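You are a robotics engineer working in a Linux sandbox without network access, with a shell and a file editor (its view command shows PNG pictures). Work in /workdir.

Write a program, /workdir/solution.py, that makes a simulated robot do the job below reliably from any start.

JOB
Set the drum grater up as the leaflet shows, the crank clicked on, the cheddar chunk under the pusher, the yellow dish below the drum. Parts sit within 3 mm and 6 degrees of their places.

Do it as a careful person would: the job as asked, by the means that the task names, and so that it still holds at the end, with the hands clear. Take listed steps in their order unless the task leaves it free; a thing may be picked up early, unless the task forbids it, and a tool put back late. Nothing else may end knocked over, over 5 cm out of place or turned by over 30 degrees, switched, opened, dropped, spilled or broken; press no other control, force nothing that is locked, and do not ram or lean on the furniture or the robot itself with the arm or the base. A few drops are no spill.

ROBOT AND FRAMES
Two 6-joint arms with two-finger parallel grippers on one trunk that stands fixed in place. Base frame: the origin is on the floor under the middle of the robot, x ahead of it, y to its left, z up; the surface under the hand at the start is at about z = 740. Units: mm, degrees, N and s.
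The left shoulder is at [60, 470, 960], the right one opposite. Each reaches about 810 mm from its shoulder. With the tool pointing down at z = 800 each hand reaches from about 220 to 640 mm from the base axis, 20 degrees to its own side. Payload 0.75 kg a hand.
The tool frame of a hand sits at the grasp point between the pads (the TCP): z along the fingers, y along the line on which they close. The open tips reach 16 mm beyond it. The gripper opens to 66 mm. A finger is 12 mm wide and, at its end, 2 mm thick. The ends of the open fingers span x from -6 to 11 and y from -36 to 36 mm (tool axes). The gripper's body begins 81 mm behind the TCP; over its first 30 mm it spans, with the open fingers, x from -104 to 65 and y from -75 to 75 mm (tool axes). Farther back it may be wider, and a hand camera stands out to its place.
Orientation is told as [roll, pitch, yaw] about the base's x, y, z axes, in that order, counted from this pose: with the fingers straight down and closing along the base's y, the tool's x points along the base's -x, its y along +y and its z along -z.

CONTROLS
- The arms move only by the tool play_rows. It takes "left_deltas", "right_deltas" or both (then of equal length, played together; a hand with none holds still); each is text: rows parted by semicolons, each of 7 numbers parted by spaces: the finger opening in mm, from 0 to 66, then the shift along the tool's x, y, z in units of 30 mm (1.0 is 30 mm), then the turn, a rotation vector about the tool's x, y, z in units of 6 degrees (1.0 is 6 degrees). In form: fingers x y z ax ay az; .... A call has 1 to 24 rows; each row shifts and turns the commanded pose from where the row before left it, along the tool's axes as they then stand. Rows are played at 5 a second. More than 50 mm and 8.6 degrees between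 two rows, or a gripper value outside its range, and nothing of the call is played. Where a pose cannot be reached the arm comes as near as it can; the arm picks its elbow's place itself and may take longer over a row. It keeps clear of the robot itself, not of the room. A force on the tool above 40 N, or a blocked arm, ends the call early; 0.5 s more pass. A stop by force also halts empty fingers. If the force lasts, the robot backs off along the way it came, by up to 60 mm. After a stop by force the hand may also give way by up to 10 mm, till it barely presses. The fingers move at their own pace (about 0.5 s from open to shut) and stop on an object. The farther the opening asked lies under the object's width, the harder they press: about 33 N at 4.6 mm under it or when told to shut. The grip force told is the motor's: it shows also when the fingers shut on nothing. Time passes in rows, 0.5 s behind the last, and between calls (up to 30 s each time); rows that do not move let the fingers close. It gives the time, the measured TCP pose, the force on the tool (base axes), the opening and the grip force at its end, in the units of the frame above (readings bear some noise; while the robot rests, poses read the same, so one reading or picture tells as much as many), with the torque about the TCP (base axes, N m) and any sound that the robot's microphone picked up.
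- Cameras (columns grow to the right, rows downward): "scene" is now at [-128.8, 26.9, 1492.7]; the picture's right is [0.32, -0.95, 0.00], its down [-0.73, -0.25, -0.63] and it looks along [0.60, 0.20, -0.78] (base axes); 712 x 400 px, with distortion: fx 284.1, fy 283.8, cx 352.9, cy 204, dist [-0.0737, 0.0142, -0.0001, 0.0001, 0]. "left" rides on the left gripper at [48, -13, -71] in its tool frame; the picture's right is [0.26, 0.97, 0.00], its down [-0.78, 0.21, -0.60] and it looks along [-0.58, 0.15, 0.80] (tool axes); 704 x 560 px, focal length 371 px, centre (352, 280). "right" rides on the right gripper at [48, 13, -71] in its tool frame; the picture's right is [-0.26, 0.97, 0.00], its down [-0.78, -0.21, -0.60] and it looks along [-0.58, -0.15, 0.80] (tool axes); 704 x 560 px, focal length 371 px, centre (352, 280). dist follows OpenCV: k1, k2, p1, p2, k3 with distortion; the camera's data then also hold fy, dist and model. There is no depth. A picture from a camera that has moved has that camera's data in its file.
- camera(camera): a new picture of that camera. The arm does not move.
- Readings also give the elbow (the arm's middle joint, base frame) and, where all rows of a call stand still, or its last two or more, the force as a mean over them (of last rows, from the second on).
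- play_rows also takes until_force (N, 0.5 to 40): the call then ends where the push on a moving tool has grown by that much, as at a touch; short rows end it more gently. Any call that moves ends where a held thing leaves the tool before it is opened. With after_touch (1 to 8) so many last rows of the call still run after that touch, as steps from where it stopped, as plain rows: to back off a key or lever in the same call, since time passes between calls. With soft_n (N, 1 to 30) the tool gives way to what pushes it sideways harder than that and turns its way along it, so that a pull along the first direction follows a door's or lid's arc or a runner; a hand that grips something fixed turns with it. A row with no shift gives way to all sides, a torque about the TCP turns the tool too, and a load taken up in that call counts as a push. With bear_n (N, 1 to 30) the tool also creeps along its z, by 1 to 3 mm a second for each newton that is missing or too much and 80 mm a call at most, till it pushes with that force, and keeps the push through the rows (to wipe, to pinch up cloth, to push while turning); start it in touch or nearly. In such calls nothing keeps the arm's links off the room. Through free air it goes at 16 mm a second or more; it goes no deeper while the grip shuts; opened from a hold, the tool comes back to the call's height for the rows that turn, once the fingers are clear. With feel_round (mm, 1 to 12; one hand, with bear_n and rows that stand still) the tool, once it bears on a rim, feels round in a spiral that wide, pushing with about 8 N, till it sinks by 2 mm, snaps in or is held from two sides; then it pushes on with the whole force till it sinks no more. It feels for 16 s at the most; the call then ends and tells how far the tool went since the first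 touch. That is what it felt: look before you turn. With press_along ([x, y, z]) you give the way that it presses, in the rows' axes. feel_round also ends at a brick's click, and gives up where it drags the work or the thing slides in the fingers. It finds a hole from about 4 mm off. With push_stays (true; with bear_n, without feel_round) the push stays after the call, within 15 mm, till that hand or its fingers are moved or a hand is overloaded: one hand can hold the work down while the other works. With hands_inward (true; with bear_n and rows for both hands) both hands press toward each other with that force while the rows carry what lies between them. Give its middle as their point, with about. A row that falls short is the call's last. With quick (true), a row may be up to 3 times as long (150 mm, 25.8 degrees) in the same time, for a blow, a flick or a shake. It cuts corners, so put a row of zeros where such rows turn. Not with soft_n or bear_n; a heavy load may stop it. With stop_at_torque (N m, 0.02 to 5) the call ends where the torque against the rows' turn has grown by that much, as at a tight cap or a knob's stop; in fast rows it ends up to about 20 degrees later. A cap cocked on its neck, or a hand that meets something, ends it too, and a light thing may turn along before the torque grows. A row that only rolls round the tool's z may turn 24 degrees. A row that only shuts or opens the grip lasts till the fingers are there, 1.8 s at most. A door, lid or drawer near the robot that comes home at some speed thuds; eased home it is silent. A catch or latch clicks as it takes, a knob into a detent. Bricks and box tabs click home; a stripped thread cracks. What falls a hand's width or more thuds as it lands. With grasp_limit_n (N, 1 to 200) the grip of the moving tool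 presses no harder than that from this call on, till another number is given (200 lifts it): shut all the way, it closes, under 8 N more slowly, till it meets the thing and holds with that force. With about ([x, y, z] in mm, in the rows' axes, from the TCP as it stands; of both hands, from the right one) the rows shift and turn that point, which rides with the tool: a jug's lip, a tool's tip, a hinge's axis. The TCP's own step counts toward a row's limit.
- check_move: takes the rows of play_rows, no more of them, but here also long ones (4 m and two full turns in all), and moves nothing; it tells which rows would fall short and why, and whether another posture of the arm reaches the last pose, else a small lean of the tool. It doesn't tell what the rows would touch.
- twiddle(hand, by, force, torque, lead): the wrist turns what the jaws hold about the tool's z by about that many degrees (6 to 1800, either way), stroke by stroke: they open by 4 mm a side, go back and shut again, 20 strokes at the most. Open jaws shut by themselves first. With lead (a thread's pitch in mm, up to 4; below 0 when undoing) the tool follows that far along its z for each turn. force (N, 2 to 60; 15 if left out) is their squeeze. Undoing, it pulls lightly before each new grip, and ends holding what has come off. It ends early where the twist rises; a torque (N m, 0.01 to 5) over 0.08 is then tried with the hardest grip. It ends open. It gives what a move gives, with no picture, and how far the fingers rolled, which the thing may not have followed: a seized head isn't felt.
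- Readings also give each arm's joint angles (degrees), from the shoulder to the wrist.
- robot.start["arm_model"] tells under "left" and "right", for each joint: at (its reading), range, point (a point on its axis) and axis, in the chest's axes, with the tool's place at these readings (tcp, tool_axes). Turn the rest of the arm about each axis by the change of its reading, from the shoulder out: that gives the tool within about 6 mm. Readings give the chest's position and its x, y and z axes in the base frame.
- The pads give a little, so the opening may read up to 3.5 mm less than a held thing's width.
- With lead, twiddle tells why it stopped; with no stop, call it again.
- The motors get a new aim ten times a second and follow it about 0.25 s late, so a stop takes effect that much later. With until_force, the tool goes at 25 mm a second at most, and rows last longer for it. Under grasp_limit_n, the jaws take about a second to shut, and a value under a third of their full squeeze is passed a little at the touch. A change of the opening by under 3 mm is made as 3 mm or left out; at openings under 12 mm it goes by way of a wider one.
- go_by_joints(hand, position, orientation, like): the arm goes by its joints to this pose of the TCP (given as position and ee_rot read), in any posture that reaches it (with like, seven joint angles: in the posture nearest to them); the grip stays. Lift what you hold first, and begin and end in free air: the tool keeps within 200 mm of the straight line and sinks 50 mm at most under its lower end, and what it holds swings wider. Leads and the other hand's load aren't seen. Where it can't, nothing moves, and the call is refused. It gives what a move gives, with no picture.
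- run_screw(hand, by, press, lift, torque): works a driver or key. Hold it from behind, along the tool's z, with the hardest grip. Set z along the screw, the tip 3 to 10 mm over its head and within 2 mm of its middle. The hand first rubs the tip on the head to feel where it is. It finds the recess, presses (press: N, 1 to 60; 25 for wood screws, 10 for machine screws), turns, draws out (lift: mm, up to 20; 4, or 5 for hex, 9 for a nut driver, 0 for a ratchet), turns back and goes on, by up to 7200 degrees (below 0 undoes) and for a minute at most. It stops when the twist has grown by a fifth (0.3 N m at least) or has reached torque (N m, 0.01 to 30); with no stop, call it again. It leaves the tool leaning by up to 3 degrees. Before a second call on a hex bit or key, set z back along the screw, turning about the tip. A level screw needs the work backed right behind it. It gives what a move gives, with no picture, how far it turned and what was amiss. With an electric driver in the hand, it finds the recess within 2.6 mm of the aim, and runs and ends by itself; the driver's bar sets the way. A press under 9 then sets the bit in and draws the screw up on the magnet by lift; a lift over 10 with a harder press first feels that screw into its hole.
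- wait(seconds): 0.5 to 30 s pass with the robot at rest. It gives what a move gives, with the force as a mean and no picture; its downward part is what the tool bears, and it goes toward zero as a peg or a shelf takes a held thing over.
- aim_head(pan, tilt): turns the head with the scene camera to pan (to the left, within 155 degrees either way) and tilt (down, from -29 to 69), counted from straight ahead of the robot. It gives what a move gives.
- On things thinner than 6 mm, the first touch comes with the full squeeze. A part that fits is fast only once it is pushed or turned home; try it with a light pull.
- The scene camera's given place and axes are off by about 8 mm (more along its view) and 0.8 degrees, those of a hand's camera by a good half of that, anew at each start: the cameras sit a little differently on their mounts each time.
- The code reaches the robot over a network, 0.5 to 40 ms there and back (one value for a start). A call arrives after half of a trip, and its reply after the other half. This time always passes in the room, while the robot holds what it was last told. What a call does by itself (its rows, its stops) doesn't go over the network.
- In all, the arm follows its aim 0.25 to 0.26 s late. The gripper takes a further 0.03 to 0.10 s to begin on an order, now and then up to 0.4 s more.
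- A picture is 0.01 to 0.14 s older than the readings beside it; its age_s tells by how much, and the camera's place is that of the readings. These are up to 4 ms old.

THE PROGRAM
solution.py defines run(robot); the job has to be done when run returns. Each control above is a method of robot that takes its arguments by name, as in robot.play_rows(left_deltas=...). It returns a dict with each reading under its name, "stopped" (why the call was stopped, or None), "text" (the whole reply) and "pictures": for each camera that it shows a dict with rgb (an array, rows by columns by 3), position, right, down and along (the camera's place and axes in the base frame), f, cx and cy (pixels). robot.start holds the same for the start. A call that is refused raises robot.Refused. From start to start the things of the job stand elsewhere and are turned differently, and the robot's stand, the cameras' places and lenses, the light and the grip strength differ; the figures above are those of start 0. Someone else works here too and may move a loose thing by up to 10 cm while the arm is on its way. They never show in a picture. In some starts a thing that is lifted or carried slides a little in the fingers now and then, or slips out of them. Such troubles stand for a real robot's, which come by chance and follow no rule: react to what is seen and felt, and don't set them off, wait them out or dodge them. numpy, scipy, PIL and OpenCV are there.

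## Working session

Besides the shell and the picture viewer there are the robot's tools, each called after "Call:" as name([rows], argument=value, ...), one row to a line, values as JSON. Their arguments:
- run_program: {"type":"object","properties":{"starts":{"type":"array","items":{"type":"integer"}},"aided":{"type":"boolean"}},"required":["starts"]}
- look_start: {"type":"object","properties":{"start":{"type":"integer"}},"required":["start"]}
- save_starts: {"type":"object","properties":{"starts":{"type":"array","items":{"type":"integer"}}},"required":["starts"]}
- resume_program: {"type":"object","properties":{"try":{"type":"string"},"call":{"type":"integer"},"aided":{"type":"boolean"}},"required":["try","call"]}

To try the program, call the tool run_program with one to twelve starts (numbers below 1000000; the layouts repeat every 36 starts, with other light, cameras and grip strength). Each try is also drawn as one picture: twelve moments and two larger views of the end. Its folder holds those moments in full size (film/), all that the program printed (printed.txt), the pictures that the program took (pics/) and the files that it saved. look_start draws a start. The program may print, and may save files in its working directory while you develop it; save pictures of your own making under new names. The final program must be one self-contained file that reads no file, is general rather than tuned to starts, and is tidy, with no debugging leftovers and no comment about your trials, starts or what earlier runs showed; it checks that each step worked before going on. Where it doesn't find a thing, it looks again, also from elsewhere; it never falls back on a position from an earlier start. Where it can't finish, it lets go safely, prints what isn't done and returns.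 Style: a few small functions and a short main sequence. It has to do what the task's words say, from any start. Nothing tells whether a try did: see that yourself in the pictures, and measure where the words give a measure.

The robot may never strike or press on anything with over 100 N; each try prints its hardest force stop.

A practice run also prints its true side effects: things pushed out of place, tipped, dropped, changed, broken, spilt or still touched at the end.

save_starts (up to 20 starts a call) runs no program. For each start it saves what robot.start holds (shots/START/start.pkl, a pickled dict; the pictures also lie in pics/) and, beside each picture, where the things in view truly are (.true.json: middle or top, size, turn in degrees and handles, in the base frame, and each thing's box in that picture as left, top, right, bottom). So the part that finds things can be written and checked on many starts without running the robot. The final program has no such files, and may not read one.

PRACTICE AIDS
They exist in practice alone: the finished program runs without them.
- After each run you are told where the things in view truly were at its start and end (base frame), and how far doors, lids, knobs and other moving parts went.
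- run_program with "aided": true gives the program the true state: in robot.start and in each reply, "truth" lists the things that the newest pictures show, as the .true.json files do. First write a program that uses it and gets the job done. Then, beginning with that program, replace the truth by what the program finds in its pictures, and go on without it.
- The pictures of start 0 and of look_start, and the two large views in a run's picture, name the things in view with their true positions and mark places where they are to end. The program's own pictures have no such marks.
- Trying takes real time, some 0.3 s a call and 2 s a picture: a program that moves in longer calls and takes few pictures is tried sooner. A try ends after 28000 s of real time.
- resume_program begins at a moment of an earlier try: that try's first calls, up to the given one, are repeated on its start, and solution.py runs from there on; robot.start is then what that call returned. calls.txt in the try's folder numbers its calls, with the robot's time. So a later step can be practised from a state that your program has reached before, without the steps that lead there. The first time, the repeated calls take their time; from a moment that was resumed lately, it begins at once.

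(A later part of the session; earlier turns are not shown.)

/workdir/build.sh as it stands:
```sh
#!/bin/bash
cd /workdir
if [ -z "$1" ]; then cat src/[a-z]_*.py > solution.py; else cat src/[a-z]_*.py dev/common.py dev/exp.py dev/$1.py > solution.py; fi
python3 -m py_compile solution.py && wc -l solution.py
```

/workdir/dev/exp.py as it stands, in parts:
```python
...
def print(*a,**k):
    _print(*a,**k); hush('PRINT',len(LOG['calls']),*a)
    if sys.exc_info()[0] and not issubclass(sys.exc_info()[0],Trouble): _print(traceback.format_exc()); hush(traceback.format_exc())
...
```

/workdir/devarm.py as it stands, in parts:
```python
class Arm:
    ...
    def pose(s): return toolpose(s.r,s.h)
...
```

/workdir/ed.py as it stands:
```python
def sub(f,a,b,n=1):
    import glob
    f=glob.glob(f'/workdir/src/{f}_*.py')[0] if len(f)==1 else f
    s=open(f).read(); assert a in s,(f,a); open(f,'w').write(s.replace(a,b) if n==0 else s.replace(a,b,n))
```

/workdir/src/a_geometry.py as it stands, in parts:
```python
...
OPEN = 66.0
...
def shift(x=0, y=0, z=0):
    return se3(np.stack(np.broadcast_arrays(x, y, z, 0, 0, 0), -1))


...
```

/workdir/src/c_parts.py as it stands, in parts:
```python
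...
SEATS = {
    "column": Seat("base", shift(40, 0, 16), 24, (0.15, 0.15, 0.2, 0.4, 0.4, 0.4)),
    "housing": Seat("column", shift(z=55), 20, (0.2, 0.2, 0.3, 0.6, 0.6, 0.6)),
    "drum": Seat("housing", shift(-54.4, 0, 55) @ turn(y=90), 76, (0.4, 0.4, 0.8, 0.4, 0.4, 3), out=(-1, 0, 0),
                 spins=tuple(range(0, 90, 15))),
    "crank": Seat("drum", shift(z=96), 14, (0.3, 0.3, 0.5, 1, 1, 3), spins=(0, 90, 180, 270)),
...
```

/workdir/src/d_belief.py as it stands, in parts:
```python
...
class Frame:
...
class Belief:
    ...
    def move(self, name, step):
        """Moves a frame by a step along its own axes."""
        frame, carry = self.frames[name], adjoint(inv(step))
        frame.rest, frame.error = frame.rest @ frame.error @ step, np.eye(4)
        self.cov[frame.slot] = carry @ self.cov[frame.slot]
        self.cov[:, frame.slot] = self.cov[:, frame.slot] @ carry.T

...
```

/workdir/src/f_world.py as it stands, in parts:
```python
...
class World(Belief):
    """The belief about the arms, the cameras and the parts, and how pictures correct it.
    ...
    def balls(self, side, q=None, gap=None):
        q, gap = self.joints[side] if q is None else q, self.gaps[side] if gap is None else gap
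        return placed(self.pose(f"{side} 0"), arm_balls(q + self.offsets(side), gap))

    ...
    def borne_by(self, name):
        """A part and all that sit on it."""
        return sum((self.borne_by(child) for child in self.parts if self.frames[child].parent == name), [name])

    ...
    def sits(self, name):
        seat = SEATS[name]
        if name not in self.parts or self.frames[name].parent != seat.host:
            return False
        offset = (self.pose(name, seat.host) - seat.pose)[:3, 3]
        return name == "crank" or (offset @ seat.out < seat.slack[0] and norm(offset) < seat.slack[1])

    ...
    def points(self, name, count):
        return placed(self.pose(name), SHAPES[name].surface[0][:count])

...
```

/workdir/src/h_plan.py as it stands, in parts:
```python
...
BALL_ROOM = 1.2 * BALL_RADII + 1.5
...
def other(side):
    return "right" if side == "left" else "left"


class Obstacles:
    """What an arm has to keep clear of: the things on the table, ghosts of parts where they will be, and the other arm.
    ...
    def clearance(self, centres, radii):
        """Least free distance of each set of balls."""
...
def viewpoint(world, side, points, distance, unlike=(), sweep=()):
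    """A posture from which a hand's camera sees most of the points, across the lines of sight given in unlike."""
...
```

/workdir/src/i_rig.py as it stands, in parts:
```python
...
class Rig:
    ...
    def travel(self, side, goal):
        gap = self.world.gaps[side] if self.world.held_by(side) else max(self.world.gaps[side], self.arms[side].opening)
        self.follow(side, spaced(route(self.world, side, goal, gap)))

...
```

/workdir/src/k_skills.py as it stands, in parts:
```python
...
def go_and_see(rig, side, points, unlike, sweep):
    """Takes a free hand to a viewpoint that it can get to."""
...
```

View /workdir/v/a.png

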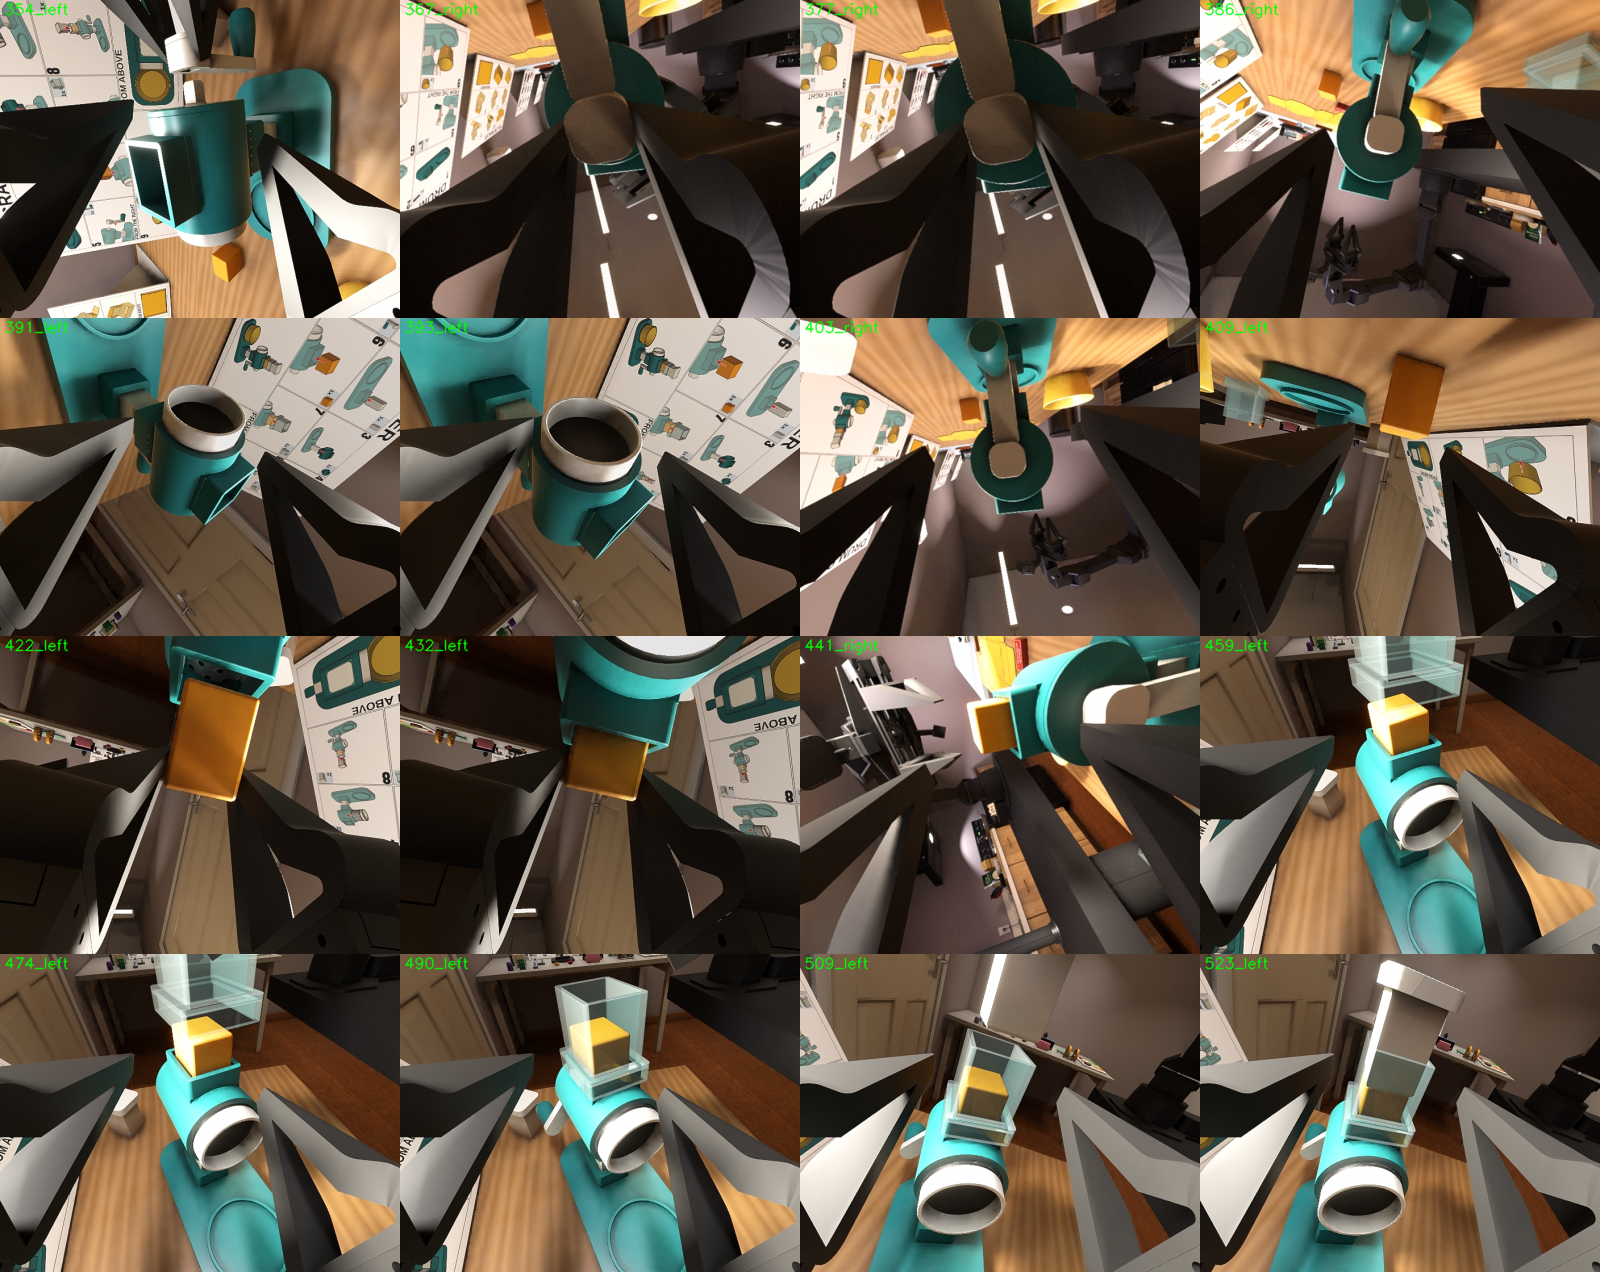

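```bash
cd /workdir && PYTHONPATH=. python3 - <<'E'
from ed import sub
sub('f', '''    def sits(self, name):
        seat = SEATS[name]
        if name not in self.parts or self.frames[name].parent != seat.host:
            return False
        offset = (self.pose(name, seat.host) - seat.pose)[:3, 3]
        return name == "crank" or (offset @ seat.out < seat.slack[0] and norm(offset) < seat.slack[1])
''', '''    def sits(self, name):
        """Whether a part is in its seat; the crank, once clicked on, locks itself and the drum in theirs."""
        seat = SEATS[name]
        if name not in self.parts or self.frames[name].parent != seat.host:
            return False
        offset, locked = (self.pose(name, seat.host) - seat.pose)[:3, 3], "crank" in self.borne_by(name)
        if locked and name in ("drum", "crank"):
            return True
        return offset @ seat.out < seat.slack[0] and norm(offset) < seat.slack[1]
''')
E
sed -n 136,152p runs/058_start352/calls.txt; cat runs/058_start352/printed.txt; cat src/i_rig.py; cat src/h_plan.py | sed -n 1,175p
```

```text
136 307.9 s play_rows
137 309.8 s play_rows
138 309.8 s camera
139 311.2 s play_rows
140 313.5 s play_rows
141 313.6 s camera
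142 313.8 s camera
143 319.1 s play_rows
144 324.9 s play_rows
145 329.5 s play_rows
146 334.4 s play_rows
147 335.4 s aim_head
148 335.4 s camera
149 339.4 s play_rows
150 339.4 s camera
151 344.3 s play_rows
152 344.4 s camera
Looking again: stopped in row 21 (left hand): the force on the tool passed its limit at 47 N (the readings are from after the stop); the commanded pose is now the measured one.
# ------------------------------------------------------------------------------------------------------------------ rig

FRICTION = np.array([0.3, 0.15, 0.42, 0.05, 0.08, 0.22])
LOAD_FRICTION = np.array([0, 0.48, 0, 0, 0, 0])
COMPLIANCE = np.array([0.45, 0.22, 0.25, 1.1, 0.46, 1.5]) / 1000
PARK = {side: np.array([-15 * sign, -5, 95, 0, 85, 0]) for side, sign in SIDES.items()}


class Arm:
    """Writes postures as rows whose commands lead each joint by its load and its friction.

    Aim is the command that the goal calls for; told is the robot's own, with all that was added to make up shortfalls.
    """

    def __init__(self, q):
        self.opening = OPEN
        self.start_at(q)

    def start_at(self, q):
        self.rest_at(q)
        self.told = self.aim

    def rest_at(self, q):
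        self.goal, self.lead, self.aim = q, np.zeros(6), forward(borne(q))

    def row(self, q, relax=False, load=0):
        """The row that leads to a posture, in which the joints are to bear some more torque."""
        self.lead = np.zeros(6) if relax else np.clip(self.lead + (q - self.goal) / 0.1, -1, 1)
        friction = FRICTION + LOAD_FRICTION * np.abs(borne(q) - q)
        step = log6(inv(self.aim) @ forward(borne(q) + friction * self.lead + COMPLIANCE * load))
        step /= max(norm(step[:3]) / 48, norm(step[3:]) / 8.3, 1)
        self.goal, self.aim, self.told = q, self.aim @ se3(step), self.told @ se3(step)
        return " ".join(f"{value:.5f}" for value in (self.opening, *step / [30, 30, 30, 6, 6, 6]))


class Rig:
    """The robot's controls, kept in step with the world."""

    def __init__(self, robot):
        self.robot, self.world, self.grasps, self.last_pinch, self.clicked = robot, World(), {}, [], False
        self.read(robot.start)
        self.arms = {side: Arm(self.world.joints[side]) for side in SIDES}

    def read(self, reply):
        joints = {}
        for side in SIDES:
            roll, pitch, yaw = reply[f"{side}_ee_rot"]
            tool = shift(*reply[f"{side}_position"]) @ turn(z=yaw) @ turn(y=pitch) @ turn(x=roll) @ turn(y=180)
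            joints[side] = inverse(inv(SHOULDERS[side]) @ tool)
        self.world.set_arms(joints, {side: reply[f"{side}_finger_gap"] for side in SIDES})
        self.reply = reply
        self.clicked |= "snap" in reply["text"] or "click" in reply["text"]

    def held(self, name):
        """The grasp by which a part is held, or None."""
        return self.grasps.get(self.world.frames[name].parent)

    def picture(self, camera, shot=None):
        shot = shot or self.robot.camera(camera=camera)["pictures"][camera]
        if camera == "scene":
            self.world.frames["scene camera"].rest = axes(shot["right"], shot["down"], shot["along"], shot["position"])
        self.newest = Picture(f"{camera} camera", shot, self.world.joints, self.world.gaps)
        return self.newest

    def play(self, rows, **options):
        """Plays rows for one or both arms."""
        for first in range(0, len(next(iter(rows.values()))), 24):
            texts = {f"{side}_deltas": ";".join(lines[first:first + 24]) for side, lines in rows.items()}
            try:
                self.read(self.robot.play_rows(**texts, **options))
                fault = self.reply["stopped"] or ("out of reach" in self.reply["text"] and "a pose is out of reach")
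            except self.robot.Refused as refusal:
                fault = refusal
            if fault:
                for side in rows:
                    self.arms[side].start_at(self.world.joints[side])
                raise Trouble(fault)

    def follow(self, side, path, free=True):
        """Goes along the postures and stops; in free air, what the arm then falls short is made up by the next move."""
        arm = self.arms[side]
        self.play({side: [arm.row(q) for q in (*path, path[-1], path[-1])] + [arm.row(path[-1], relax=True)]})
        if free:
            arm.rest_at(self.world.joints[side])
            self.check_free(side)

    def check_free(self, side):
        """Eases off a hand that stays far behind its command, before it presses hard on what is in its way."""
        arm = self.arms[side]
        if apart(arm.aim, arm.told)[0] > 22:
            arm.aim = arm.told
            self.play({side: [arm.row(arm.goal, relax=True) for _ in range(4)]})
            raise Trouble(f"something holds up the {side} hand")

    def travel(self, side, goal):
        gap = self.world.gaps[side] if self.world.held_by(side) else max(self.world.gaps[side], self.arms[side].opening)
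        self.follow(side, spaced(route(self.world, side, goal, gap)))

    def line(self, side, tool, step):
        """Postures on the straight way from where an arm is told to be to a tool pose."""
        start = self.world.tool_at(side, self.arms[side].goal)
        distance, angle = apart(start, tool)
        count = int(max(distance, 3 * angle) / step) + 1
        path = self.world.joints_for(side, between(start, tool, np.arange(1, count + 1) / count))
        if joint_room(path).min() < min(-3, joint_room(self.arms[side].goal) - 1):
            raise Trouble(f"the {side} arm cannot reach")
        return path

    def slide(self, side, tool, step=10, free=True):
        self.follow(side, self.line(side, tool, step), free)

    def settle(self, side, tool, within=0.7, tries=5):
        """Slides to a tool pose and corrects till the readings are that near."""
        for _ in range(tries):
            distance, angle = apart(self.world.pose(side), tool)
            if max(distance, angle) < within:
                return
            self.slide(side, tool)

    def grip(self, side, opening, **options):
        arm = self.arms[side]
        arm.opening = opening
        self.play({side: [arm.row(arm.goal) for _ in range(2)]}, **options)


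# ------------------------------------------------------------------------------------------------------------- planning

STANDOFF = 55
MIDDLE = np.array([360, 0, TABLE])
DECK_EDGE = np.array([182, 838])
BALL_ROOM = 1.2 * BALL_RADII + 1.5
STRAIN_ZONE = np.array([20, 20, 45, 90, 35, 30])


def other(side):
    return "right" if side == "left" else "left"


class Obstacles:
    """What an arm has to keep clear of: the things on the table, ghosts of parts where they will be, and the other arm.

    That arm counts where it is and at the tool poses in sweep.
    """
    CORNER, CELL, CELLS = np.array([160, -480, TABLE]), 8, np.array([84, 140, 48])

    def __init__(self, world, without=(), arm=None, sweep=(), ghosts=()):
        things = [*((name, world.pose(name)) for name in world.parts if name not in without), *ghosts]
        clouds = [placed(pose, SHAPES[name].surface[0]) for name, pose in things]
        self.tree = cKDTree(np.concatenate(clouds + [world.fixtures]), balanced_tree=False)
        empty = np.ones(self.CELLS, bool)
        empty[self.cells(self.tree.data)] = False
        self.rough = self.CELL * distance_transform_edt(empty)
        self.arm = [] if arm is None else world.balls(arm, world.joints_for(arm, np.array([world.pose(arm), *sweep])))

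    def cells(self, points):
        cells = np.clip(np.rint((points - self.CORNER) / self.CELL), 0, self.CELLS - 1).astype(int)
        return tuple(np.moveaxis(cells, -1, 0))

    def distance(self, points):
        """Roughly how far each point is from the nearest thing."""
        return self.rough[self.cells(points)]

    def clearance(self, centres, radii):
        """Least free distance of each set of balls."""
        deck = norm(np.maximum(centres[..., ::2] - DECK_EDGE, 0), axis=-1)
        free = np.minimum(deck, centres[..., 2] - TABLE + 0.14 * radii)
        for balls in self.arm:
            free = np.minimum(free, (cdist(centres.reshape(-1, 3), balls) - BALL_ROOM - 10).min(1).reshape(free.shape))
        things = self.distance(centres)
        near = (things < np.minimum(radii + 16, 36)) & (np.minimum(free, things) - radii > -12).all(-1, keepdims=True)
        things[near] = self.tree.query(centres[near], eps=0.05)[0]
        return (np.minimum(free, things) - radii).min(-1)


def strain(q):
    """Cost of a posture, which grows toward the joint limits."""
    room = np.minimum(q - JOINT_LIMITS[0], JOINT_LIMITS[1] - q)
    return np.where(room.min(-1) < 6, np.inf, 3 * (np.maximum(1 - room / STRAIN_ZONE, 0) ** 2).sum(-1))


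def spaced(corners, pace=1.0):
    """Postures along straight joint moves from corner to corner, a row apart, slower at both ends."""
    dense = np.concatenate([np.linspace(a, b, 12)[:-1] for a, b in zip(corners, corners[1:])] + [corners[-1:]])
    tools = forward(dense)
    travel, swing = apart(tools[:-1], tools[1:])
    lengths = np.max([travel / 25, swing / 5.5, np.abs(np.diff(dense, axis=0)).max(1) / 7], 0)
    rows = np.r_[0, np.cumsum(lengths / pace + 1e-6)]
    speeds = np.ones(int(rows[-1]) + 2)
    speeds[[0, -1]] = 0.5
    marks = speeds.cumsum() / speeds.sum() * rows[-1]
    return np.column_stack([np.interp(marks, rows, joint) for joint in dense.T])


def detours(world, side, start, goal):
    """Batches of ways between two postures, given by their corners: first plain ones, then ever more scattered ones."""
    def raised(q, height, aside=np.zeros(3)):
        tools = shift(z=height) @ shift(*aside.T) @ world.tool_at(side, q)
        return np.clip(world.joints_for(side, tools), *(JOINT_LIMITS + [[5], [-5]]))

    steps = np.linspace(start, goal, 5)
    bow = world.tool_at(side, steps)[:, :3, 3]
    to_chord = np.linspace(bow[0], bow[-1], 5) - bow
    yield ([[start, goal]] + [[start, raised(steps[2], height), goal] for height in (50, 120)]
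           + [[start, *raised(steps, height, to_chord)[1:-1], goal] for height in (0, 40, 90)]
           + [[start, raised(start, up), raised(goal, down), goal] for up in (1, 60, 140) for down in (1, 60, 140)])
    for scatter in np.outer([10, 20], [1, 1, 1, 2, 1, 2]):
        yield [[start, *(raised(RANDOM.normal(q, scatter), 60) for q in (start, goal)), goal] for _ in range(60)]


def exposure(world, places, loaded):
    """Cost of the places that a hand passes: an empty one keeps high, a load stays low and well over the table."""
    heights = places[:, 2] - TABLE
    if loaded:
        return 3 * np.maximum(70 - world.margins[top_cells(places)], 0) + heights / 10
    return np.clip(150 - heights, 0, 40)


def route(world, side, goal, gap):
    """Corners of a free way through joint space for an arm and what it holds."""
    start, load = world.joints[side], world.held_by(side)
    obstacles = Obstacles(world, [load], other(side))
    cargo = np.zeros((0, 3)) if load is None else placed(world.pose(load, side), SHAPES[load].surface[0][:80])
    radii = np.r_[BALL_ROOM, np.full(len(cargo), 5)]

    def free(q):
        centres = np.concatenate([world.balls(side, q, gap), placed(world.tool_at(side, q), cargo)], -2)
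        return obstacles.clearance(centres, radii)

    def cost(corners):
        path = spaced(corners, 0.6)
        room, risk = free(path), exposure(world, world.tool_at(side, path)[:, :3, 3], load is not None)
        near_start = np.interp(np.arange(len(path)), [3, 8], [1, 0])
        blocked = (room < np.minimum(tight[0] * near_start, tight[1] * near_start[::-1])).any()
        return np.inf if blocked else len(room) + (np.maximum(25 - room, 0) ** 2 + risk).sum() / 30

    tight = np.minimum(free(np.array([start, goal])) - 1, 0)
    if tight[1] < -12:
        raise Stuck(f"no room for the {side} arm")
    ways, costs = [], []
    for batch in detours(world, side, start, goal):
        ways += batch
        costs += [cost(np.array(way)) for way in batch]
        if min(costs) < (np.inf if load is None else 130):
            break
    if min(costs) == np.inf:
        raise Stuck(f"no free way for the {side} arm")
    return np.array(ways[np.argmin(costs)])


def viewpoint(world, side, points, distance, unlike=(), sweep=()):
    """A posture from which a hand's camera sees most of the points, across the lines of sight given in unlike."""
    count, target, camera = 6000, points.mean(0), f"{side} camera"
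    bearing, roll = RANDOM.uniform(0, 360, (2, count))
    slant, reach = RANDOM.uniform(100, 170, count), distance * 2.4 ** RANDOM.uniform(0, 1, count)
    eyes = shift(*target) @ turn(z=bearing) @ turn(y=slant) @ shift(z=-reach) @ turn(z=roll) @ turn(x=-19)
    q = world.joints_for(side, eyes @ world.pose(side, camera))
    costs = strain(q) / 3 + 2 * reach / distance + norm(q - world.joints[side], axis=1) / 150
    costs += sum(2.5 * (unit(target - eyes[:, :3, 3]) @ sight) ** 2 for sight in unlike)
    order = np.argsort(costs)[:min(1200, np.isfinite(costs).sum())]
    order = order[Obstacles(world, (), other(side), sweep).clearance(world.balls(side, q[order]), BALL_ROOM) > 12][:40]
    if not len(order):
        raise Trouble(f"no viewpoint for the {side} camera")
    shown = [world.unhidden(placed(inv(eyes[k]), points), camera, eye=eyes[k]).mean() for k in order]
    return q[order[np.argmin(costs[order] - 3 * np.array(shown) / (max(shown) + 1e-6))]]


@dataclass
class Grasp:
    """Tool poses in a part's frame, each with the width between the pads, a cost and whether it will do for seating.

    A grasp with a skew stands at that angle to the part's faces, and the part turns to suit the shutting fingers.
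    """
    pose: np.ndarray
    width: np.ndarray
    cost: np.ndarray
    seats: np.ndarray
    skew: np.ndarray

    def __getitem__(self, index):
        return Grasp(*(values[index] for values in vars(self).values()))

    @property
    def opening(self):
        return np.minimum(self.width + 16 + 0.6 * np.abs(self.skew), OPEN)


def joined(grasps):
    return Grasp(*map(np.concatenate, zip(*(vars(some).values() for some in grasps))))


def approaches(pinches):
    """All ways to come at the pinches."""
    angles, flips = (values.ravel() for values in np.meshgrid(np.arange(0, 360, 15), [0, 180]))
    return joined(Grasp(pinch.frame @ turn(y=angles) @ turn(z=flips) @ shift(-3, 0, pinch.tip - 16),
                        *(np.full(len(angles), value) for value in (pinch.width, pinch.cost, pinch.seats, 0)))
                  for pinch in pinches)


def clear_of(name, grasps):
    """Those of the grasps that leave the open fingers clear of the part."""
```

```bash
cd /workdir && cat > solution.py <<'E'
def run(robot):
    print(robot.start["text"][:1500])
    robot.camera(camera="left"); robot.camera(camera="scene"); robot.camera(camera="right")
E
```

```text
(no output)
```

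Call:
resume_program(try="058_start352", call=144, aided=true)

```text
start 352: the program ran to its end; ended at 325 s after 3 calls; force stops 0; side effects: none; picture: runs/061_start352/film.png
truly, at the start (base frame, mm): grater base middle [583.0, 141.0, 760.0], turned 25.0 degrees; grater column middle [441.0, 415.0, 777.0], turned 146.0 degrees; grater housing middle [423.0, 312.0, 790.0], turned -76.0 degrees; shredding drum middle [536.0, 340.0, 795.0], turned -174.0 degrees; cheddar chunk middle [466.0, -108.0, 761.0], turned 40.0 degrees; feed chute middle [486.0, -18.0, 770.0], turned -40.0 degrees; food pusher middle [395.0, -20.0, 773.0], turned 52.0 degrees; yellow dish middle [376.0, 180.0, 761.0], turned -111.0 degrees; grater crank middle [577.0, -18.0, 752.0], turned 115.0 degrees; cinnamon tin middle [535.0, 470.0, 748.0], turned 0.0 degrees; yellow mailer right inner wall middle [490.0, 577.0, 741.0], turned to 0.0 degrees (shut 90.0, open 0.0); yellow mailer right wall top middle [490.0, 609.0, 741.0], turned to 0.0 degrees (shut 90.0, open 0.0); leaflet middle [848.0, 179.0, 873.0], turned -93.0 degrees
truly, at the end (base frame, mm): grater base middle [530.0, 93.0, 760.0], turned -85.0 degrees; grater column middle [534.0, 54.0, 793.0], turned -85.0 degrees; grater housing middle [441.0, 400.0, 790.0], turned -75.0 degrees; shredding drum middle [536.0, 340.0, 795.0], turned -174.0 degrees; cheddar chunk middle [466.0, -108.0, 761.0], turned 40.0 degrees; feed chute middle [522.0, 254.0, 770.0], turned 75.0 degrees; food pusher middle [395.0, -20.0, 773.0], turned 52.0 degrees; yellow dish middle [376.0, 180.0, 761.0], turned -111.0 degrees; grater crank middle [616.0, -98.0, 752.0], turned 78.0 degrees; cinnamon tin middle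 [535.0, 470.0, 748.0], turned 0.0 degrees; yellow mailer right inner wall middle [490.0, 577.0, 741.0], turned to 0.0 degrees (shut 90.0, open 0.0); yellow mailer right wall top middle [490.0, 609.0, 741.0], turned to 0.0 degrees (shut 90.0, open 0.0); yellow mailer right outer wall middle [490.0, 642.0, 741.0], turned to -0.0 degrees (shut 90.0, open 0.0); yellow mailer right front ear middle [408.0, 652.0, 741.0], turned to -0.0 degrees (shut 90.0, open 0.0); yellow mailer right back ear middle [572.0, 652.0, 741.0], turned to 0.0 degrees (shut 90.0, open 0.0); leaflet middle [848.0, 179.0, 873.0], turned -93.0 degrees
truly, parts that move: yellow mailer right inner wall turns from 90 (shut) to 0 (open) degrees: 0 at the start, 0 to 0 on the way, 0 at the end; yellow mailer right wall top turns from 90 (shut) to 0 (open) degrees: 0 at the start, 0 to 0 on the way, 0 at the end; yellow mailer right front ear turns from 90 (shut) to 0 (open) degrees: -0 at the start, -0 to -0 on the way, -0 at the end; yellow mailer right outer wall turns from 90 (shut) to 0 (open) degrees: -0 at the start, -0 to -0 on the way, -0 at the end; yellow mailer right back ear turns from 90 (shut) to 0 (open) degrees: 0 at the start, 0 to 0 on the way, 0 at the end; yellow mailer right lid wing turns from 90 (shut) to 0 (open) degrees: 0 at the start, 0 to 0 on the way, 0 at the end
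t: 324.9
left_position: [442.7, 310.8, 900.0]
left_ee_rot: [-9.3, -15.7, -100.5]
left_force: [9.1, -2.6, -1.8]
left_wrist_torque: [0.05, -0.11, -0.12]
left_finger_gap: 65.8
left_grip_force: 0.1
left_joint angles: [14.9, 21.8, 0.0, 93.2, 16.8, 74.1, -92.9]
left_elbow: [221.0, 427.0, 1216.1]
right_position: [397.7, -380.4, 1065.3]
right_ee_rot: [0.2, -5.6, 14.7]
right_force: [-0.1, -0.4, -0.8]
right_wrist_torque: [0.07, 0.02, 0.04]
right_finger_gap: 66.0
right_grip_force: 0.1
right_joint angles: [14.7, -5.6, 0.0, 95.6, 0.2, 84.4, 0.0]
right_elbow: [89.0, -462.0, 1264.0]
left joints allow a turn about the tool's z of: [80.0, -260.0]
chest position: [0.0, -0.2, 960.1]
chest axes: [[1.0, 0.0, 0.0], [0.0, 1.0, 0.0], [0.0, 0.0, 1.0]]
head pan, tilt: [4.0, 50.1]
```

```bash
cd /workdir && ./build.sh && ls runs | tail -2 && ls runs/06*_start352/pics | tail
```

```text
2442 solution.py
060_start332
061_start352
174_left.json
174_left.png
175_scene.json
175_scene.png
176_right.json
176_right.png
```

```bash
cd /workdir && cat > solution.py <<'E'
def run(robot):
    print(robot.start.get("stopped"), robot.start["text"][:420])
    robot.camera(camera="left"); robot.camera(camera="scene"); robot.camera(camera="right")
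E
```

```text
(no output)
```

Call:
resume_program(try="058_start352", call=145, aided=true)

```text
start 352: the program ran to its end; ended at 330 s after 3 calls; force stops 1, the hardest at 47 N; side effects: gr housing is still touched; picture: runs/062_start352/film.png
truly, at the start (base frame, mm): grater base middle [583.0, 141.0, 760.0], turned 25.0 degrees; grater column middle [441.0, 415.0, 777.0], turned 146.0 degrees; grater housing middle [423.0, 312.0, 790.0], turned -76.0 degrees; shredding drum middle [536.0, 340.0, 795.0], turned -174.0 degrees; cheddar chunk middle [466.0, -108.0, 761.0], turned 40.0 degrees; feed chute middle [486.0, -18.0, 770.0], turned -40.0 degrees; food pusher middle [395.0, -20.0, 773.0], turned 52.0 degrees; yellow dish middle [376.0, 180.0, 761.0], turned -111.0 degrees; grater crank middle [577.0, -18.0, 752.0], turned 115.0 degrees; cinnamon tin middle [535.0, 470.0, 748.0], turned 0.0 degrees; yellow mailer right inner wall middle [490.0, 577.0, 741.0], turned to 0.0 degrees (shut 90.0, open 0.0); yellow mailer right wall top middle [490.0, 609.0, 741.0], turned to 0.0 degrees (shut 90.0, open 0.0); leaflet middle [848.0, 179.0, 873.0], turned -93.0 degrees
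truly, at the end (base frame, mm): grater base middle [530.0, 93.0, 760.0], turned -85.0 degrees; grater column middle [534.0, 54.0, 793.0], turned -85.0 degrees; grater housing middle [442.0, 397.0, 790.0], turned -74.0 degrees; shredding drum middle [536.0, 340.0, 795.0], turned -174.0 degrees; cheddar chunk middle [466.0, -108.0, 761.0], turned 40.0 degrees; feed chute middle [522.0, 254.0, 770.0], turned 75.0 degrees; food pusher middle [395.0, -20.0, 773.0], turned 52.0 degrees; yellow dish middle [376.0, 180.0, 761.0], turned -111.0 degrees; grater crank middle [616.0, -98.0, 752.0], turned 78.0 degrees; cinnamon tin middle [535.0, 470.0, 748.0], turned 0.0 degrees; yellow mailer right inner wall middle [490.0, 577.0, 741.0], turned to 0.0 degrees (shut 90.0, open 0.0); yellow mailer right wall top middle [490.0, 609.0, 741.0], turned to 0.0 degrees (shut 90.0, open 0.0); yellow mailer right outer wall middle [490.0, 642.0, 741.0], turned to -0.0 degrees (shut 90.0, open 0.0); yellow mailer right front ear middle [408.0, 652.0, 741.0], turned to -0.0 degrees (shut 90.0, open 0.0); yellow mailer right back ear middle [572.0, 652.0, 741.0], turned to 0.0 degrees (shut 90.0, open 0.0); yellow mailer right lid wing middle [656.0, 662.0, 741.0], turned to 0.0 degrees (shut 90.0, open 0.0)
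truly, parts that move: yellow mailer right inner wall turns from 90 (shut) to 0 (open) degrees: 0 at the start, 0 to 0 on the way, 0 at the end; yellow mailer right wall top turns from 90 (shut) to 0 (open) degrees: 0 at the start, 0 to 0 on the way, 0 at the end; yellow mailer front wall turns from 90 (shut) to 0 (open) degrees: 0 at the start, 0 to 0 on the way, 0 at the end; yellow mailer back wall turns from 90 (shut) to 0 (open) degrees: -0 at the start, -0 to -0 on the way, -0 at the end; yellow mailer lid turns from 90 (shut) to 0 (open) degrees: -0 at the start, -0 to -0 on the way, -0 at the end; yellow mailer right outer wall turns from 90 (shut) to 0 (open) degrees: -0 at the start, -0 to -0 on the way, -0 at the end; yellow mailer right front ear turns from 90 (shut) to 0 (open) degrees: -0 at the start, -0 to -0 on the way, -0 at the end; yellow mailer right back ear turns from 90 (shut) to 0 (open) degrees: 0 at the start, 0 to 0 on the way, 0 at the end
stopped in row 21 (left hand): the force on the tool passed its limit at 47 N (the readings are from after the stop); the commanded pose is now the measured one t: 329.5
left_position: [431.3, 395.6, 870.9]
left_ee_rot: [-56.7, -43.4, -14.7]
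left_force: [2.0, 1.3, 1.9]
left_wrist_torque: [0.26, -0.22, 0.07]
left_finger_gap: 65.3
left_grip_force: 0.1
left_joint angles: [-17.3, 27.2, 0.0, 119.0, 70.3, 74.8, -103.7]
left_elbow: [241.0, 527.0, 1200.1]
right_position: [397.8, -380.5, 1065.5]
right_ee_rot: [0.2, -5.7, 14.7]
right_force: [2.5, 0.2, 1.2]
right_wrist_torque: [0.04, 0
```

```bash
cd /workdir && ./build.sh && python3 - <<'E'
import cv2,glob,numpy as np
rows=[]
for r in sorted(glob.glob('runs/06[12]_start352')):
    fs=sorted(glob.glob(r+'/pics/*.png'))[-3:]; print(fs)
    l=cv2.imread(fs[0]); s=cv2.imread(fs[1])
    rows.append(np.hstack([cv2.resize(l,(503,400)),cv2.resize(s[60:260,170:526],(712,400),interpolation=cv2.INTER_CUBIC)]))
cv2.imwrite('v/a.png',np.vstack(rows))
E
```

```text
2442 solution.py
['runs/061_start352/pics/174_left.png', 'runs/061_start352/pics/175_scene.png', 'runs/061_start352/pics/176_right.png']
['runs/062_start352/pics/176_left.png', 'runs/062_start352/pics/177_scene.png', 'runs/062_start352/pics/178_right.png']
```

View /workdir/v/a.png

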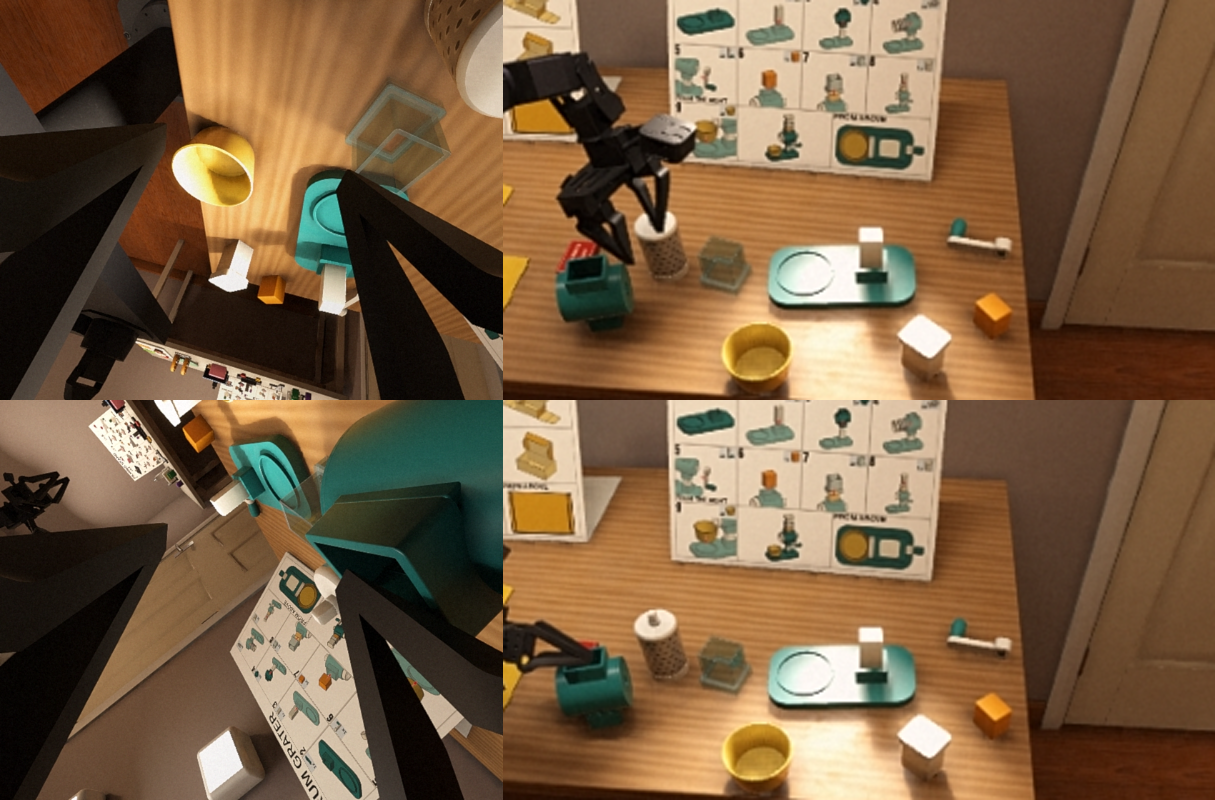

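```bash
cd /workdir && grep -n "viewpoint(\|go_and_see(" src/*.py dev/exp.py dry.py | cut -c1-170; PYTHONPATH=. python3 - <<'E'
from ed import sub
sub('h', '''def viewpoint(world, side, points, distance, unlike=(), sweep=()):
    """A posture from which a hand's camera sees most of the points, across the lines of sight given in unlike."""
''', '''def viewpoint(world, side, points, distance, floor, unlike, sweep):
    """A posture above the floor from which a hand's camera sees most points, across the lines of sight in unlike."""
''')
sub('h', '''    order = order[Obstacles(world, (), other(side), sweep).clearance(world.balls(side, q[order]), BALL_ROOM) > 12][:40]
''', '''    balls = world.balls(side, q[order])
    room = Obstacles(world, (), other(side), sweep).clearance(balls, BALL_ROOM)
    order = order[np.minimum(room, (balls[..., 2] - BALL_ROOM).min(-1) - floor) > 12][:40]
''')
sub('k', '''def go_and_see(rig, side, points, unlike, sweep):
    """Takes a free hand to a viewpoint that it can get to."""
    rig.arms[side].opening = OPEN
    for distance in (150, 180, 220):
        with suppress(Stuck):
            return rig.travel(side, viewpoint(rig.world, side, points, distance, unlike, sweep))
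''', '''def go_and_see(rig, side, points, names, unlike, sweep):
    """Takes a free hand to a viewpoint; it stays higher than a loose part that it looks for, which may have moved."""
    world, rig.arms[side].opening = rig.world, OPEN
    floor = max((world.points(name, 200)[:, 2].max() for name in names if name in world.loose), default=0)
    for distance in (150, 180, 220):
        with suppress(Stuck):
            return rig.travel(side, viewpoint(world, side, points, distance, floor, unlike, sweep))
''')
sub('k', "        go_and_see(rig, side, points, unlike, sweep)\n", "        go_and_see(rig, side, points, names, unlike, sweep)\n")
E
./build.sh && python3 lint.py; cat dev/exp.py | head -60; cat dry.py | head -60
```

```text
src/h_plan.py:125:def viewpoint(world, side, points, distance, unlike=(), sweep=()):
src/k_skills.py:13:def go_and_see(rig, side, points, unlike, sweep):
src/k_skills.py:18:            return rig.travel(side, viewpoint(rig.world, side, points, distance, unlike, sweep))
src/k_skills.py:26:        go_and_see(rig, side, points, unlike, sweep)
2445 solution.py
long route 30
unused run 2440
lines 2446 >120: 0 >128: []
comments: [" mean and spread of a picture's tones, counted from those of the table", 'p < self.seat.depth - 2 and attempt:  # on the square shaft, but askew']
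def f1(a): return ' '.join(f'{x:.1f}' for x in np.ravel(a))
def trace(owner,name,after):
    f=owner[name] if isinstance(owner,dict) else getattr(owner,name)
    def g(*a,**k):
        r=f(*a,**k); after(r,*a,**k); return r
    if isinstance(owner,dict): owner[name]=g
    else: setattr(owner,name,g)
def hush(*a): LOG.setdefault('say',[]).append(' '.join(map(str,a)))
_print=print
def print(*a,**k):
    _print(*a,**k); hush('PRINT',len(LOG['calls']),*a)
    if sys.exc_info()[0] and not issubclass(sys.exc_info()[0],Trouble): _print(traceback.format_exc()); hush(traceback.format_exc())
say=print
G=globals()
def tiltof(M): return int(np.degrees(np.arccos(np.clip(-M[2,2],-1,1))))
def planned(T,w,n,*a,**k): hush('plan',n,T.side,T.index,'tilt',tiltof(w.pose(n)@T.grasp.pose),tiltof(T.pose@T.grasp.pose),'w',T.grasp.width,'sk',T.grasp.skew,'at',f1(T.grasp.pose[:3,3]),'to',T.pose[:3,3].round())
for n in ('plan_transfer','plan_aside'): trace(G,n,planned)
trace(G,'plan_guide',lambda T,w,n,*a,**k: hush('guide',n,T.side,T.index,'tilt',tiltof(T.pose@T.grasp.pose),'sk',T.grasp.skew))
def held(r,rig,h,**k):
    n=rig.world.held_by(h); hush(f' [{rig.robot.n}] hold',n,r,f'{rig.world.gaps[h]:.1f} q{LOG["tracks"][-1][2] or 0:.2f}',f1(log6(inv(PADS)@rig.world.pose(n,h)@rig.grasps[h].pose@PADS)))
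trace(G,'check_hold',held)
def seatoff(f): return f1(log6(inv(f.seat.pose)@f.rig.world.pose(f.name,f.seat.host)))
trace(Fitting,'stroke',lambda r,f,end,force: hush(f'  [{f.rig.robot.n}] stroke {end:.1f} F{force}:',seatoff(f),'|',f1(f.rig.reply[f.side+'_force'])))
trace(Fitting,'line_up',lambda r,f: hush(f' [{f.rig.robot.n}] lined',seatoff(f),'sd',f1(np.sqrt(np.diag(f.rig.world.relative(f.name,f.seat.host)[2])))))
trace(Fitting,'draw_out',lambda r,f: hush(f' [{f.rig.robot.n}] DRAWN OUT',f.name))
def seated(r,rig,n,h): hush(f' [{rig.robot.n}] seated',n,f1(log6(inv(rig.world.nearest_seat(n).pose)@rig.world.pose(n,SEATS[n].host)))); mark(rig,n)
trace(G,'check_seat',seated)
trace(G,'survey',lambda r,rig: (hush('parts',{n:(rig.world.frames[n].parent[:3],*rig.world.pose(n)[:3,3].round().astype(int).tolist()) for n in rig.world.parts}),mark(rig,'survey')))
trace(G,'put_down',lambda r,rig,*a: mark(rig,'down'))
trace(G,'fetch',lambda r,rig,n,*a: mark(rig,'fetched '+n))
trace(G,'drag',lambda r,rig,way: (hush('dragged',f1(log6(inv(way[-1])@rig.world.pose('base')))),mark(rig,'dragged')))
trace(G,'turn_drum',lambda r,rig,a: (hush('turned by',round(a,1),'now',round(crank_angle(rig.world),1)),mark(rig,'turned')))
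trace(G,'hang_crank',lambda r,rig: (hush('hangs',round(crank_angle(rig.world),1)),mark(rig,'crank')))
trace(G,'haul',lambda r,rig,h,way: hush(f' [{rig.robot.n}] hauled',f1(log6(inv(way[-1])@rig.world.pose('base')))))
trace(World,'read_turn',lambda r,w,n,p: hush('  turn',n,f'lead {r:.0f}'))
_play=Rig.play
def play(self,rows,**o):
    try: _play(self,rows,**o)
    finally:
        extra=[l for l in self.reply['text'].split('\n') if 'stops so far' not in l and not l.startswith(('t:','left_','right_','chest','head','left joints','right joints'))]
        if extra or self.reply['stopped']: hush(f'[{self.robot.n}] TEXT',self.reply['stopped'],'|'.join(extra)[:300])
Rig.play=play
def carry_on(rig):
    try: empty_hands(rig); assemble(rig)
    except Trouble as e: print('first:',e)
    if not set_up_grater(rig): give_up(rig)
trace(G,'lay_down',lambda r,rig,*a: mark(rig,'laid'))
def at_pic(rig,run,n,side,name):
    import glob
    L=pickle.load(open(glob.glob(f'/workdir/runs/{run}*')[-1]+'/log.pkl','rb')); p=[p for p in L['pics'] if p['n']==n][0]
    unsnap(rig.world,p['world']); rig.robot.n=n-1; w=rig.world; g=grasps_of(name)
    rig.grasps={side:g[apart(w.pose(side,name),g.pose)[0].argmin()]}
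    for h in SIDES: rig.arms[h].rest_at(w.joints[h])
    rig.arms[side].opening=0; rig.robot.n=n-1
# offline dry run: python3 dry.py layouts...
from lib import *
import traceback
W=pickle.load(open('/workdir/W.pkl','rb'))
def mkworld(s):
    d=W[s]; w=World(); w.set_arms(dict(PARK),{h:66 for h in SIDES})
    for n,p in d['parts'].items(): w.add_part(n,p,[.3]*6)
    w.fixtures,w.margins=d['fixtures'],d['margins']
    if not len(d['leaflets']): w.fixtures=np.r_[w.fixtures,placed(shift({24:660,33:755}[s],20,740)@turn(z=-90),SHAPES['leaflet'].surface[0][::2])]
    return w
class Fake(Rig):
    def __init__(s,w): s.world=w; s.grasps={}; s.clicked=False; s.last_pinch=[]; s.arms={h:Arm(w.joints[h]) for h in SIDES}; s.newest=None; s.calls=0; s.rows=0
    def play(s,rows,**o):
        s.calls+=1; s.rows+=len(next(iter(rows.values())))
        s.world.set_arms({h:s.arms[h].goal for h in rows},{h:(s.arms[h].opening or s.grasps[h].width) for h in rows}); s.clicked|=len(rows)==2
    def check_free(s,side): pass
    def picture(s,c,shot=None):
        import types; s.calls+=1; s.newest=types.SimpleNamespace(joints=s.world.joints,gaps=s.world.gaps)
World.track=lambda *a,**k: .9
World.read_turn=lambda *a: 99
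G=sys.modules['lib'].__dict__; LOG=[]
def wrap(n,f):
    g=G[n]
    def h(*a,**k):
        try: r=g(*a,**k)
        except Trouble as e: LOG.append(f'!{n}' if n in('fetch','drag','turn_drum','hold_drum') else ''); raise
        LOG.append(f(r,*a,**k)); return r
    G[n]=h
def sock(M): return f"{(M@shift(40))[0,3]:.0f},{(M@shift(40))[1,3]:.0f},{np.degrees(np.arctan2(M[1,0],M[0,0])):.0f}"
wrap('pick',lambda r,rig,n,h,g: n[:3]+h[0].upper()); wrap('set_aside',lambda *a:'>'); wrap('drag',lambda r,rig,w:f"DRAG({sock(rig.world.pose('base'))})"); wrap('turn_drum',lambda *a:'TURN'); wrap('fetch',lambda *a:''); wrap('hold_drum',lambda *a:'')
if __name__=='__main__':
  for s in map(int,sys.argv[1:]):
    LOG.clear(); rig=Fake(mkworld(s)); t=time.time(); s0=sock(rig.world.pose('base'))
    try: prepare(rig); LOG.append('|'); assemble(rig); res='ok'
    except Trouble as e: res=f'FAIL {e} @'+'/'.join(f.name for f in traceback.extract_tb(e.__traceback__)[1:] if f.name!='h')
    print(s,s0,res,' '.join(filter(None,LOG)).replace(' >','>'),f'calls {rig.calls} {time.time()-t:.0f}s',flush=True)
```

```bash
cd /workdir && nproc && head -12 lib.py && (for g in "0 1 2 3 4 5 6 7 8" "9 10 11 12 13 14 15 16 17" "18 19 20 21 22 23 24 25 26" "27 28 29 30 31 32 33 34 35"; do timeout 560 python3 dry.py $g > /tmp/dry_${g%% *}.txt 2>&1 & done; wait; cat /tmp/dry_0.txt /tmp/dry_9.txt /tmp/dry_18.txt /tmp/dry_27.txt | awk '{print $1,$3,$(NF-1),$NF}' | tr '\n' ';')
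```

```text
2
import glob,time,pickle,json,sys,os
for _f in sorted(glob.glob('/workdir/src/[a-y]_*.py')): exec(compile(open(_f).read(),_f,'exec'))
np.set_printoptions(precision=2,suppress=True,linewidth=200)
NAMES={'grater base':'base','grater housing':'housing','shredding drum':'drum','grater column':'column','cheddar chunk':'cheddar','food pusher':'pusher','feed chute':'chute','yellow dish':'dish','grater crank':'crank'}
def truthpose(t):
    n=NAMES[t['name']]; c=np.array(t['centre'])
    if n=='crank': return shift(*c)@turn(z=t['yaw'])@turn(x=t['tilt'])@shift(-33.5,0,-23)
    return shift(c[0],c[1],740)@turn(z=t['yaw'])
def rtool(r,h):
    M=shift(*r[h+'_position']); M[:3,:3]=Rotation.from_euler('xyz',r[h+'_ee_rot'],degrees=True).as_matrix()@np.diag([-1.,1,-1]); return M
def rq(r): return {h:inverse(inv(SHOULDERS[h])@rtool(r,h)) for h in SIDES},{h:r[h+'_finger_gap'] for h in SIDES}
def campose(p): return axes(p['right'],p['down'],p['along'],p['position'])
0 ok 312 54s;1 ok 324 62s;2 ok 384 79s;3 ok 338 57s;4 ok 312 59s;5 ok 323 51s;6 ok 358 51s;7 ok 289 40s;8 ok 309 31s;9 ok 381 108s;10 ok 347 53s;11 ok 275 33s;12 ok 360 42s;13 ok 292 47s;14 ok 307 48s;15 ok 326 54s;16 ok 341 52s;17 ok 294 34s;18 ok 290 56s;19 ok 291 50s;20 ok 315 52s;21 ok 377 57s;22 ok 325 64s;23 ok 277 44s;24 ok 309 52s;25 ok 307 63s;26 ok 373 48s;27 ok 322 54s;28 ok 403 80s;29 ok 311 42s;30 ok 308 51s;31 ok 308 35s;32 ok 342 49s;33 ok 338 46s;34 ok 310 56s;35 ok 340 46s;
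```

```bash
cd /workdir && python3 - <<'E'
from lib import *
L=pickle.load(open('runs/059_start332/log.pkl','rb'))
for label in ('drum','dish'):
    s=[m for m in L['marks'] if m['label']==label][-1]['world']
    w=World(); w.__dict__.update({k:v for k,v in s.items()}); w.frames={n:Frame(*f) for n,f in s['frames'].items()}
    a=w.undone; w.move('drum',shift(z=-3.2)); print(label,a,'-> drum 3.2 mm out:',w.undone)
E
./build.sh main
```

```text
drum ['crank', 'cheddar', 'chute', 'pusher', 'dish'] -> drum 3.2 mm out: ['drum', 'crank', 'cheddar', 'chute', 'pusher', 'dish']
dish [] -> drum 3.2 mm out: []
2550 solution.py
```

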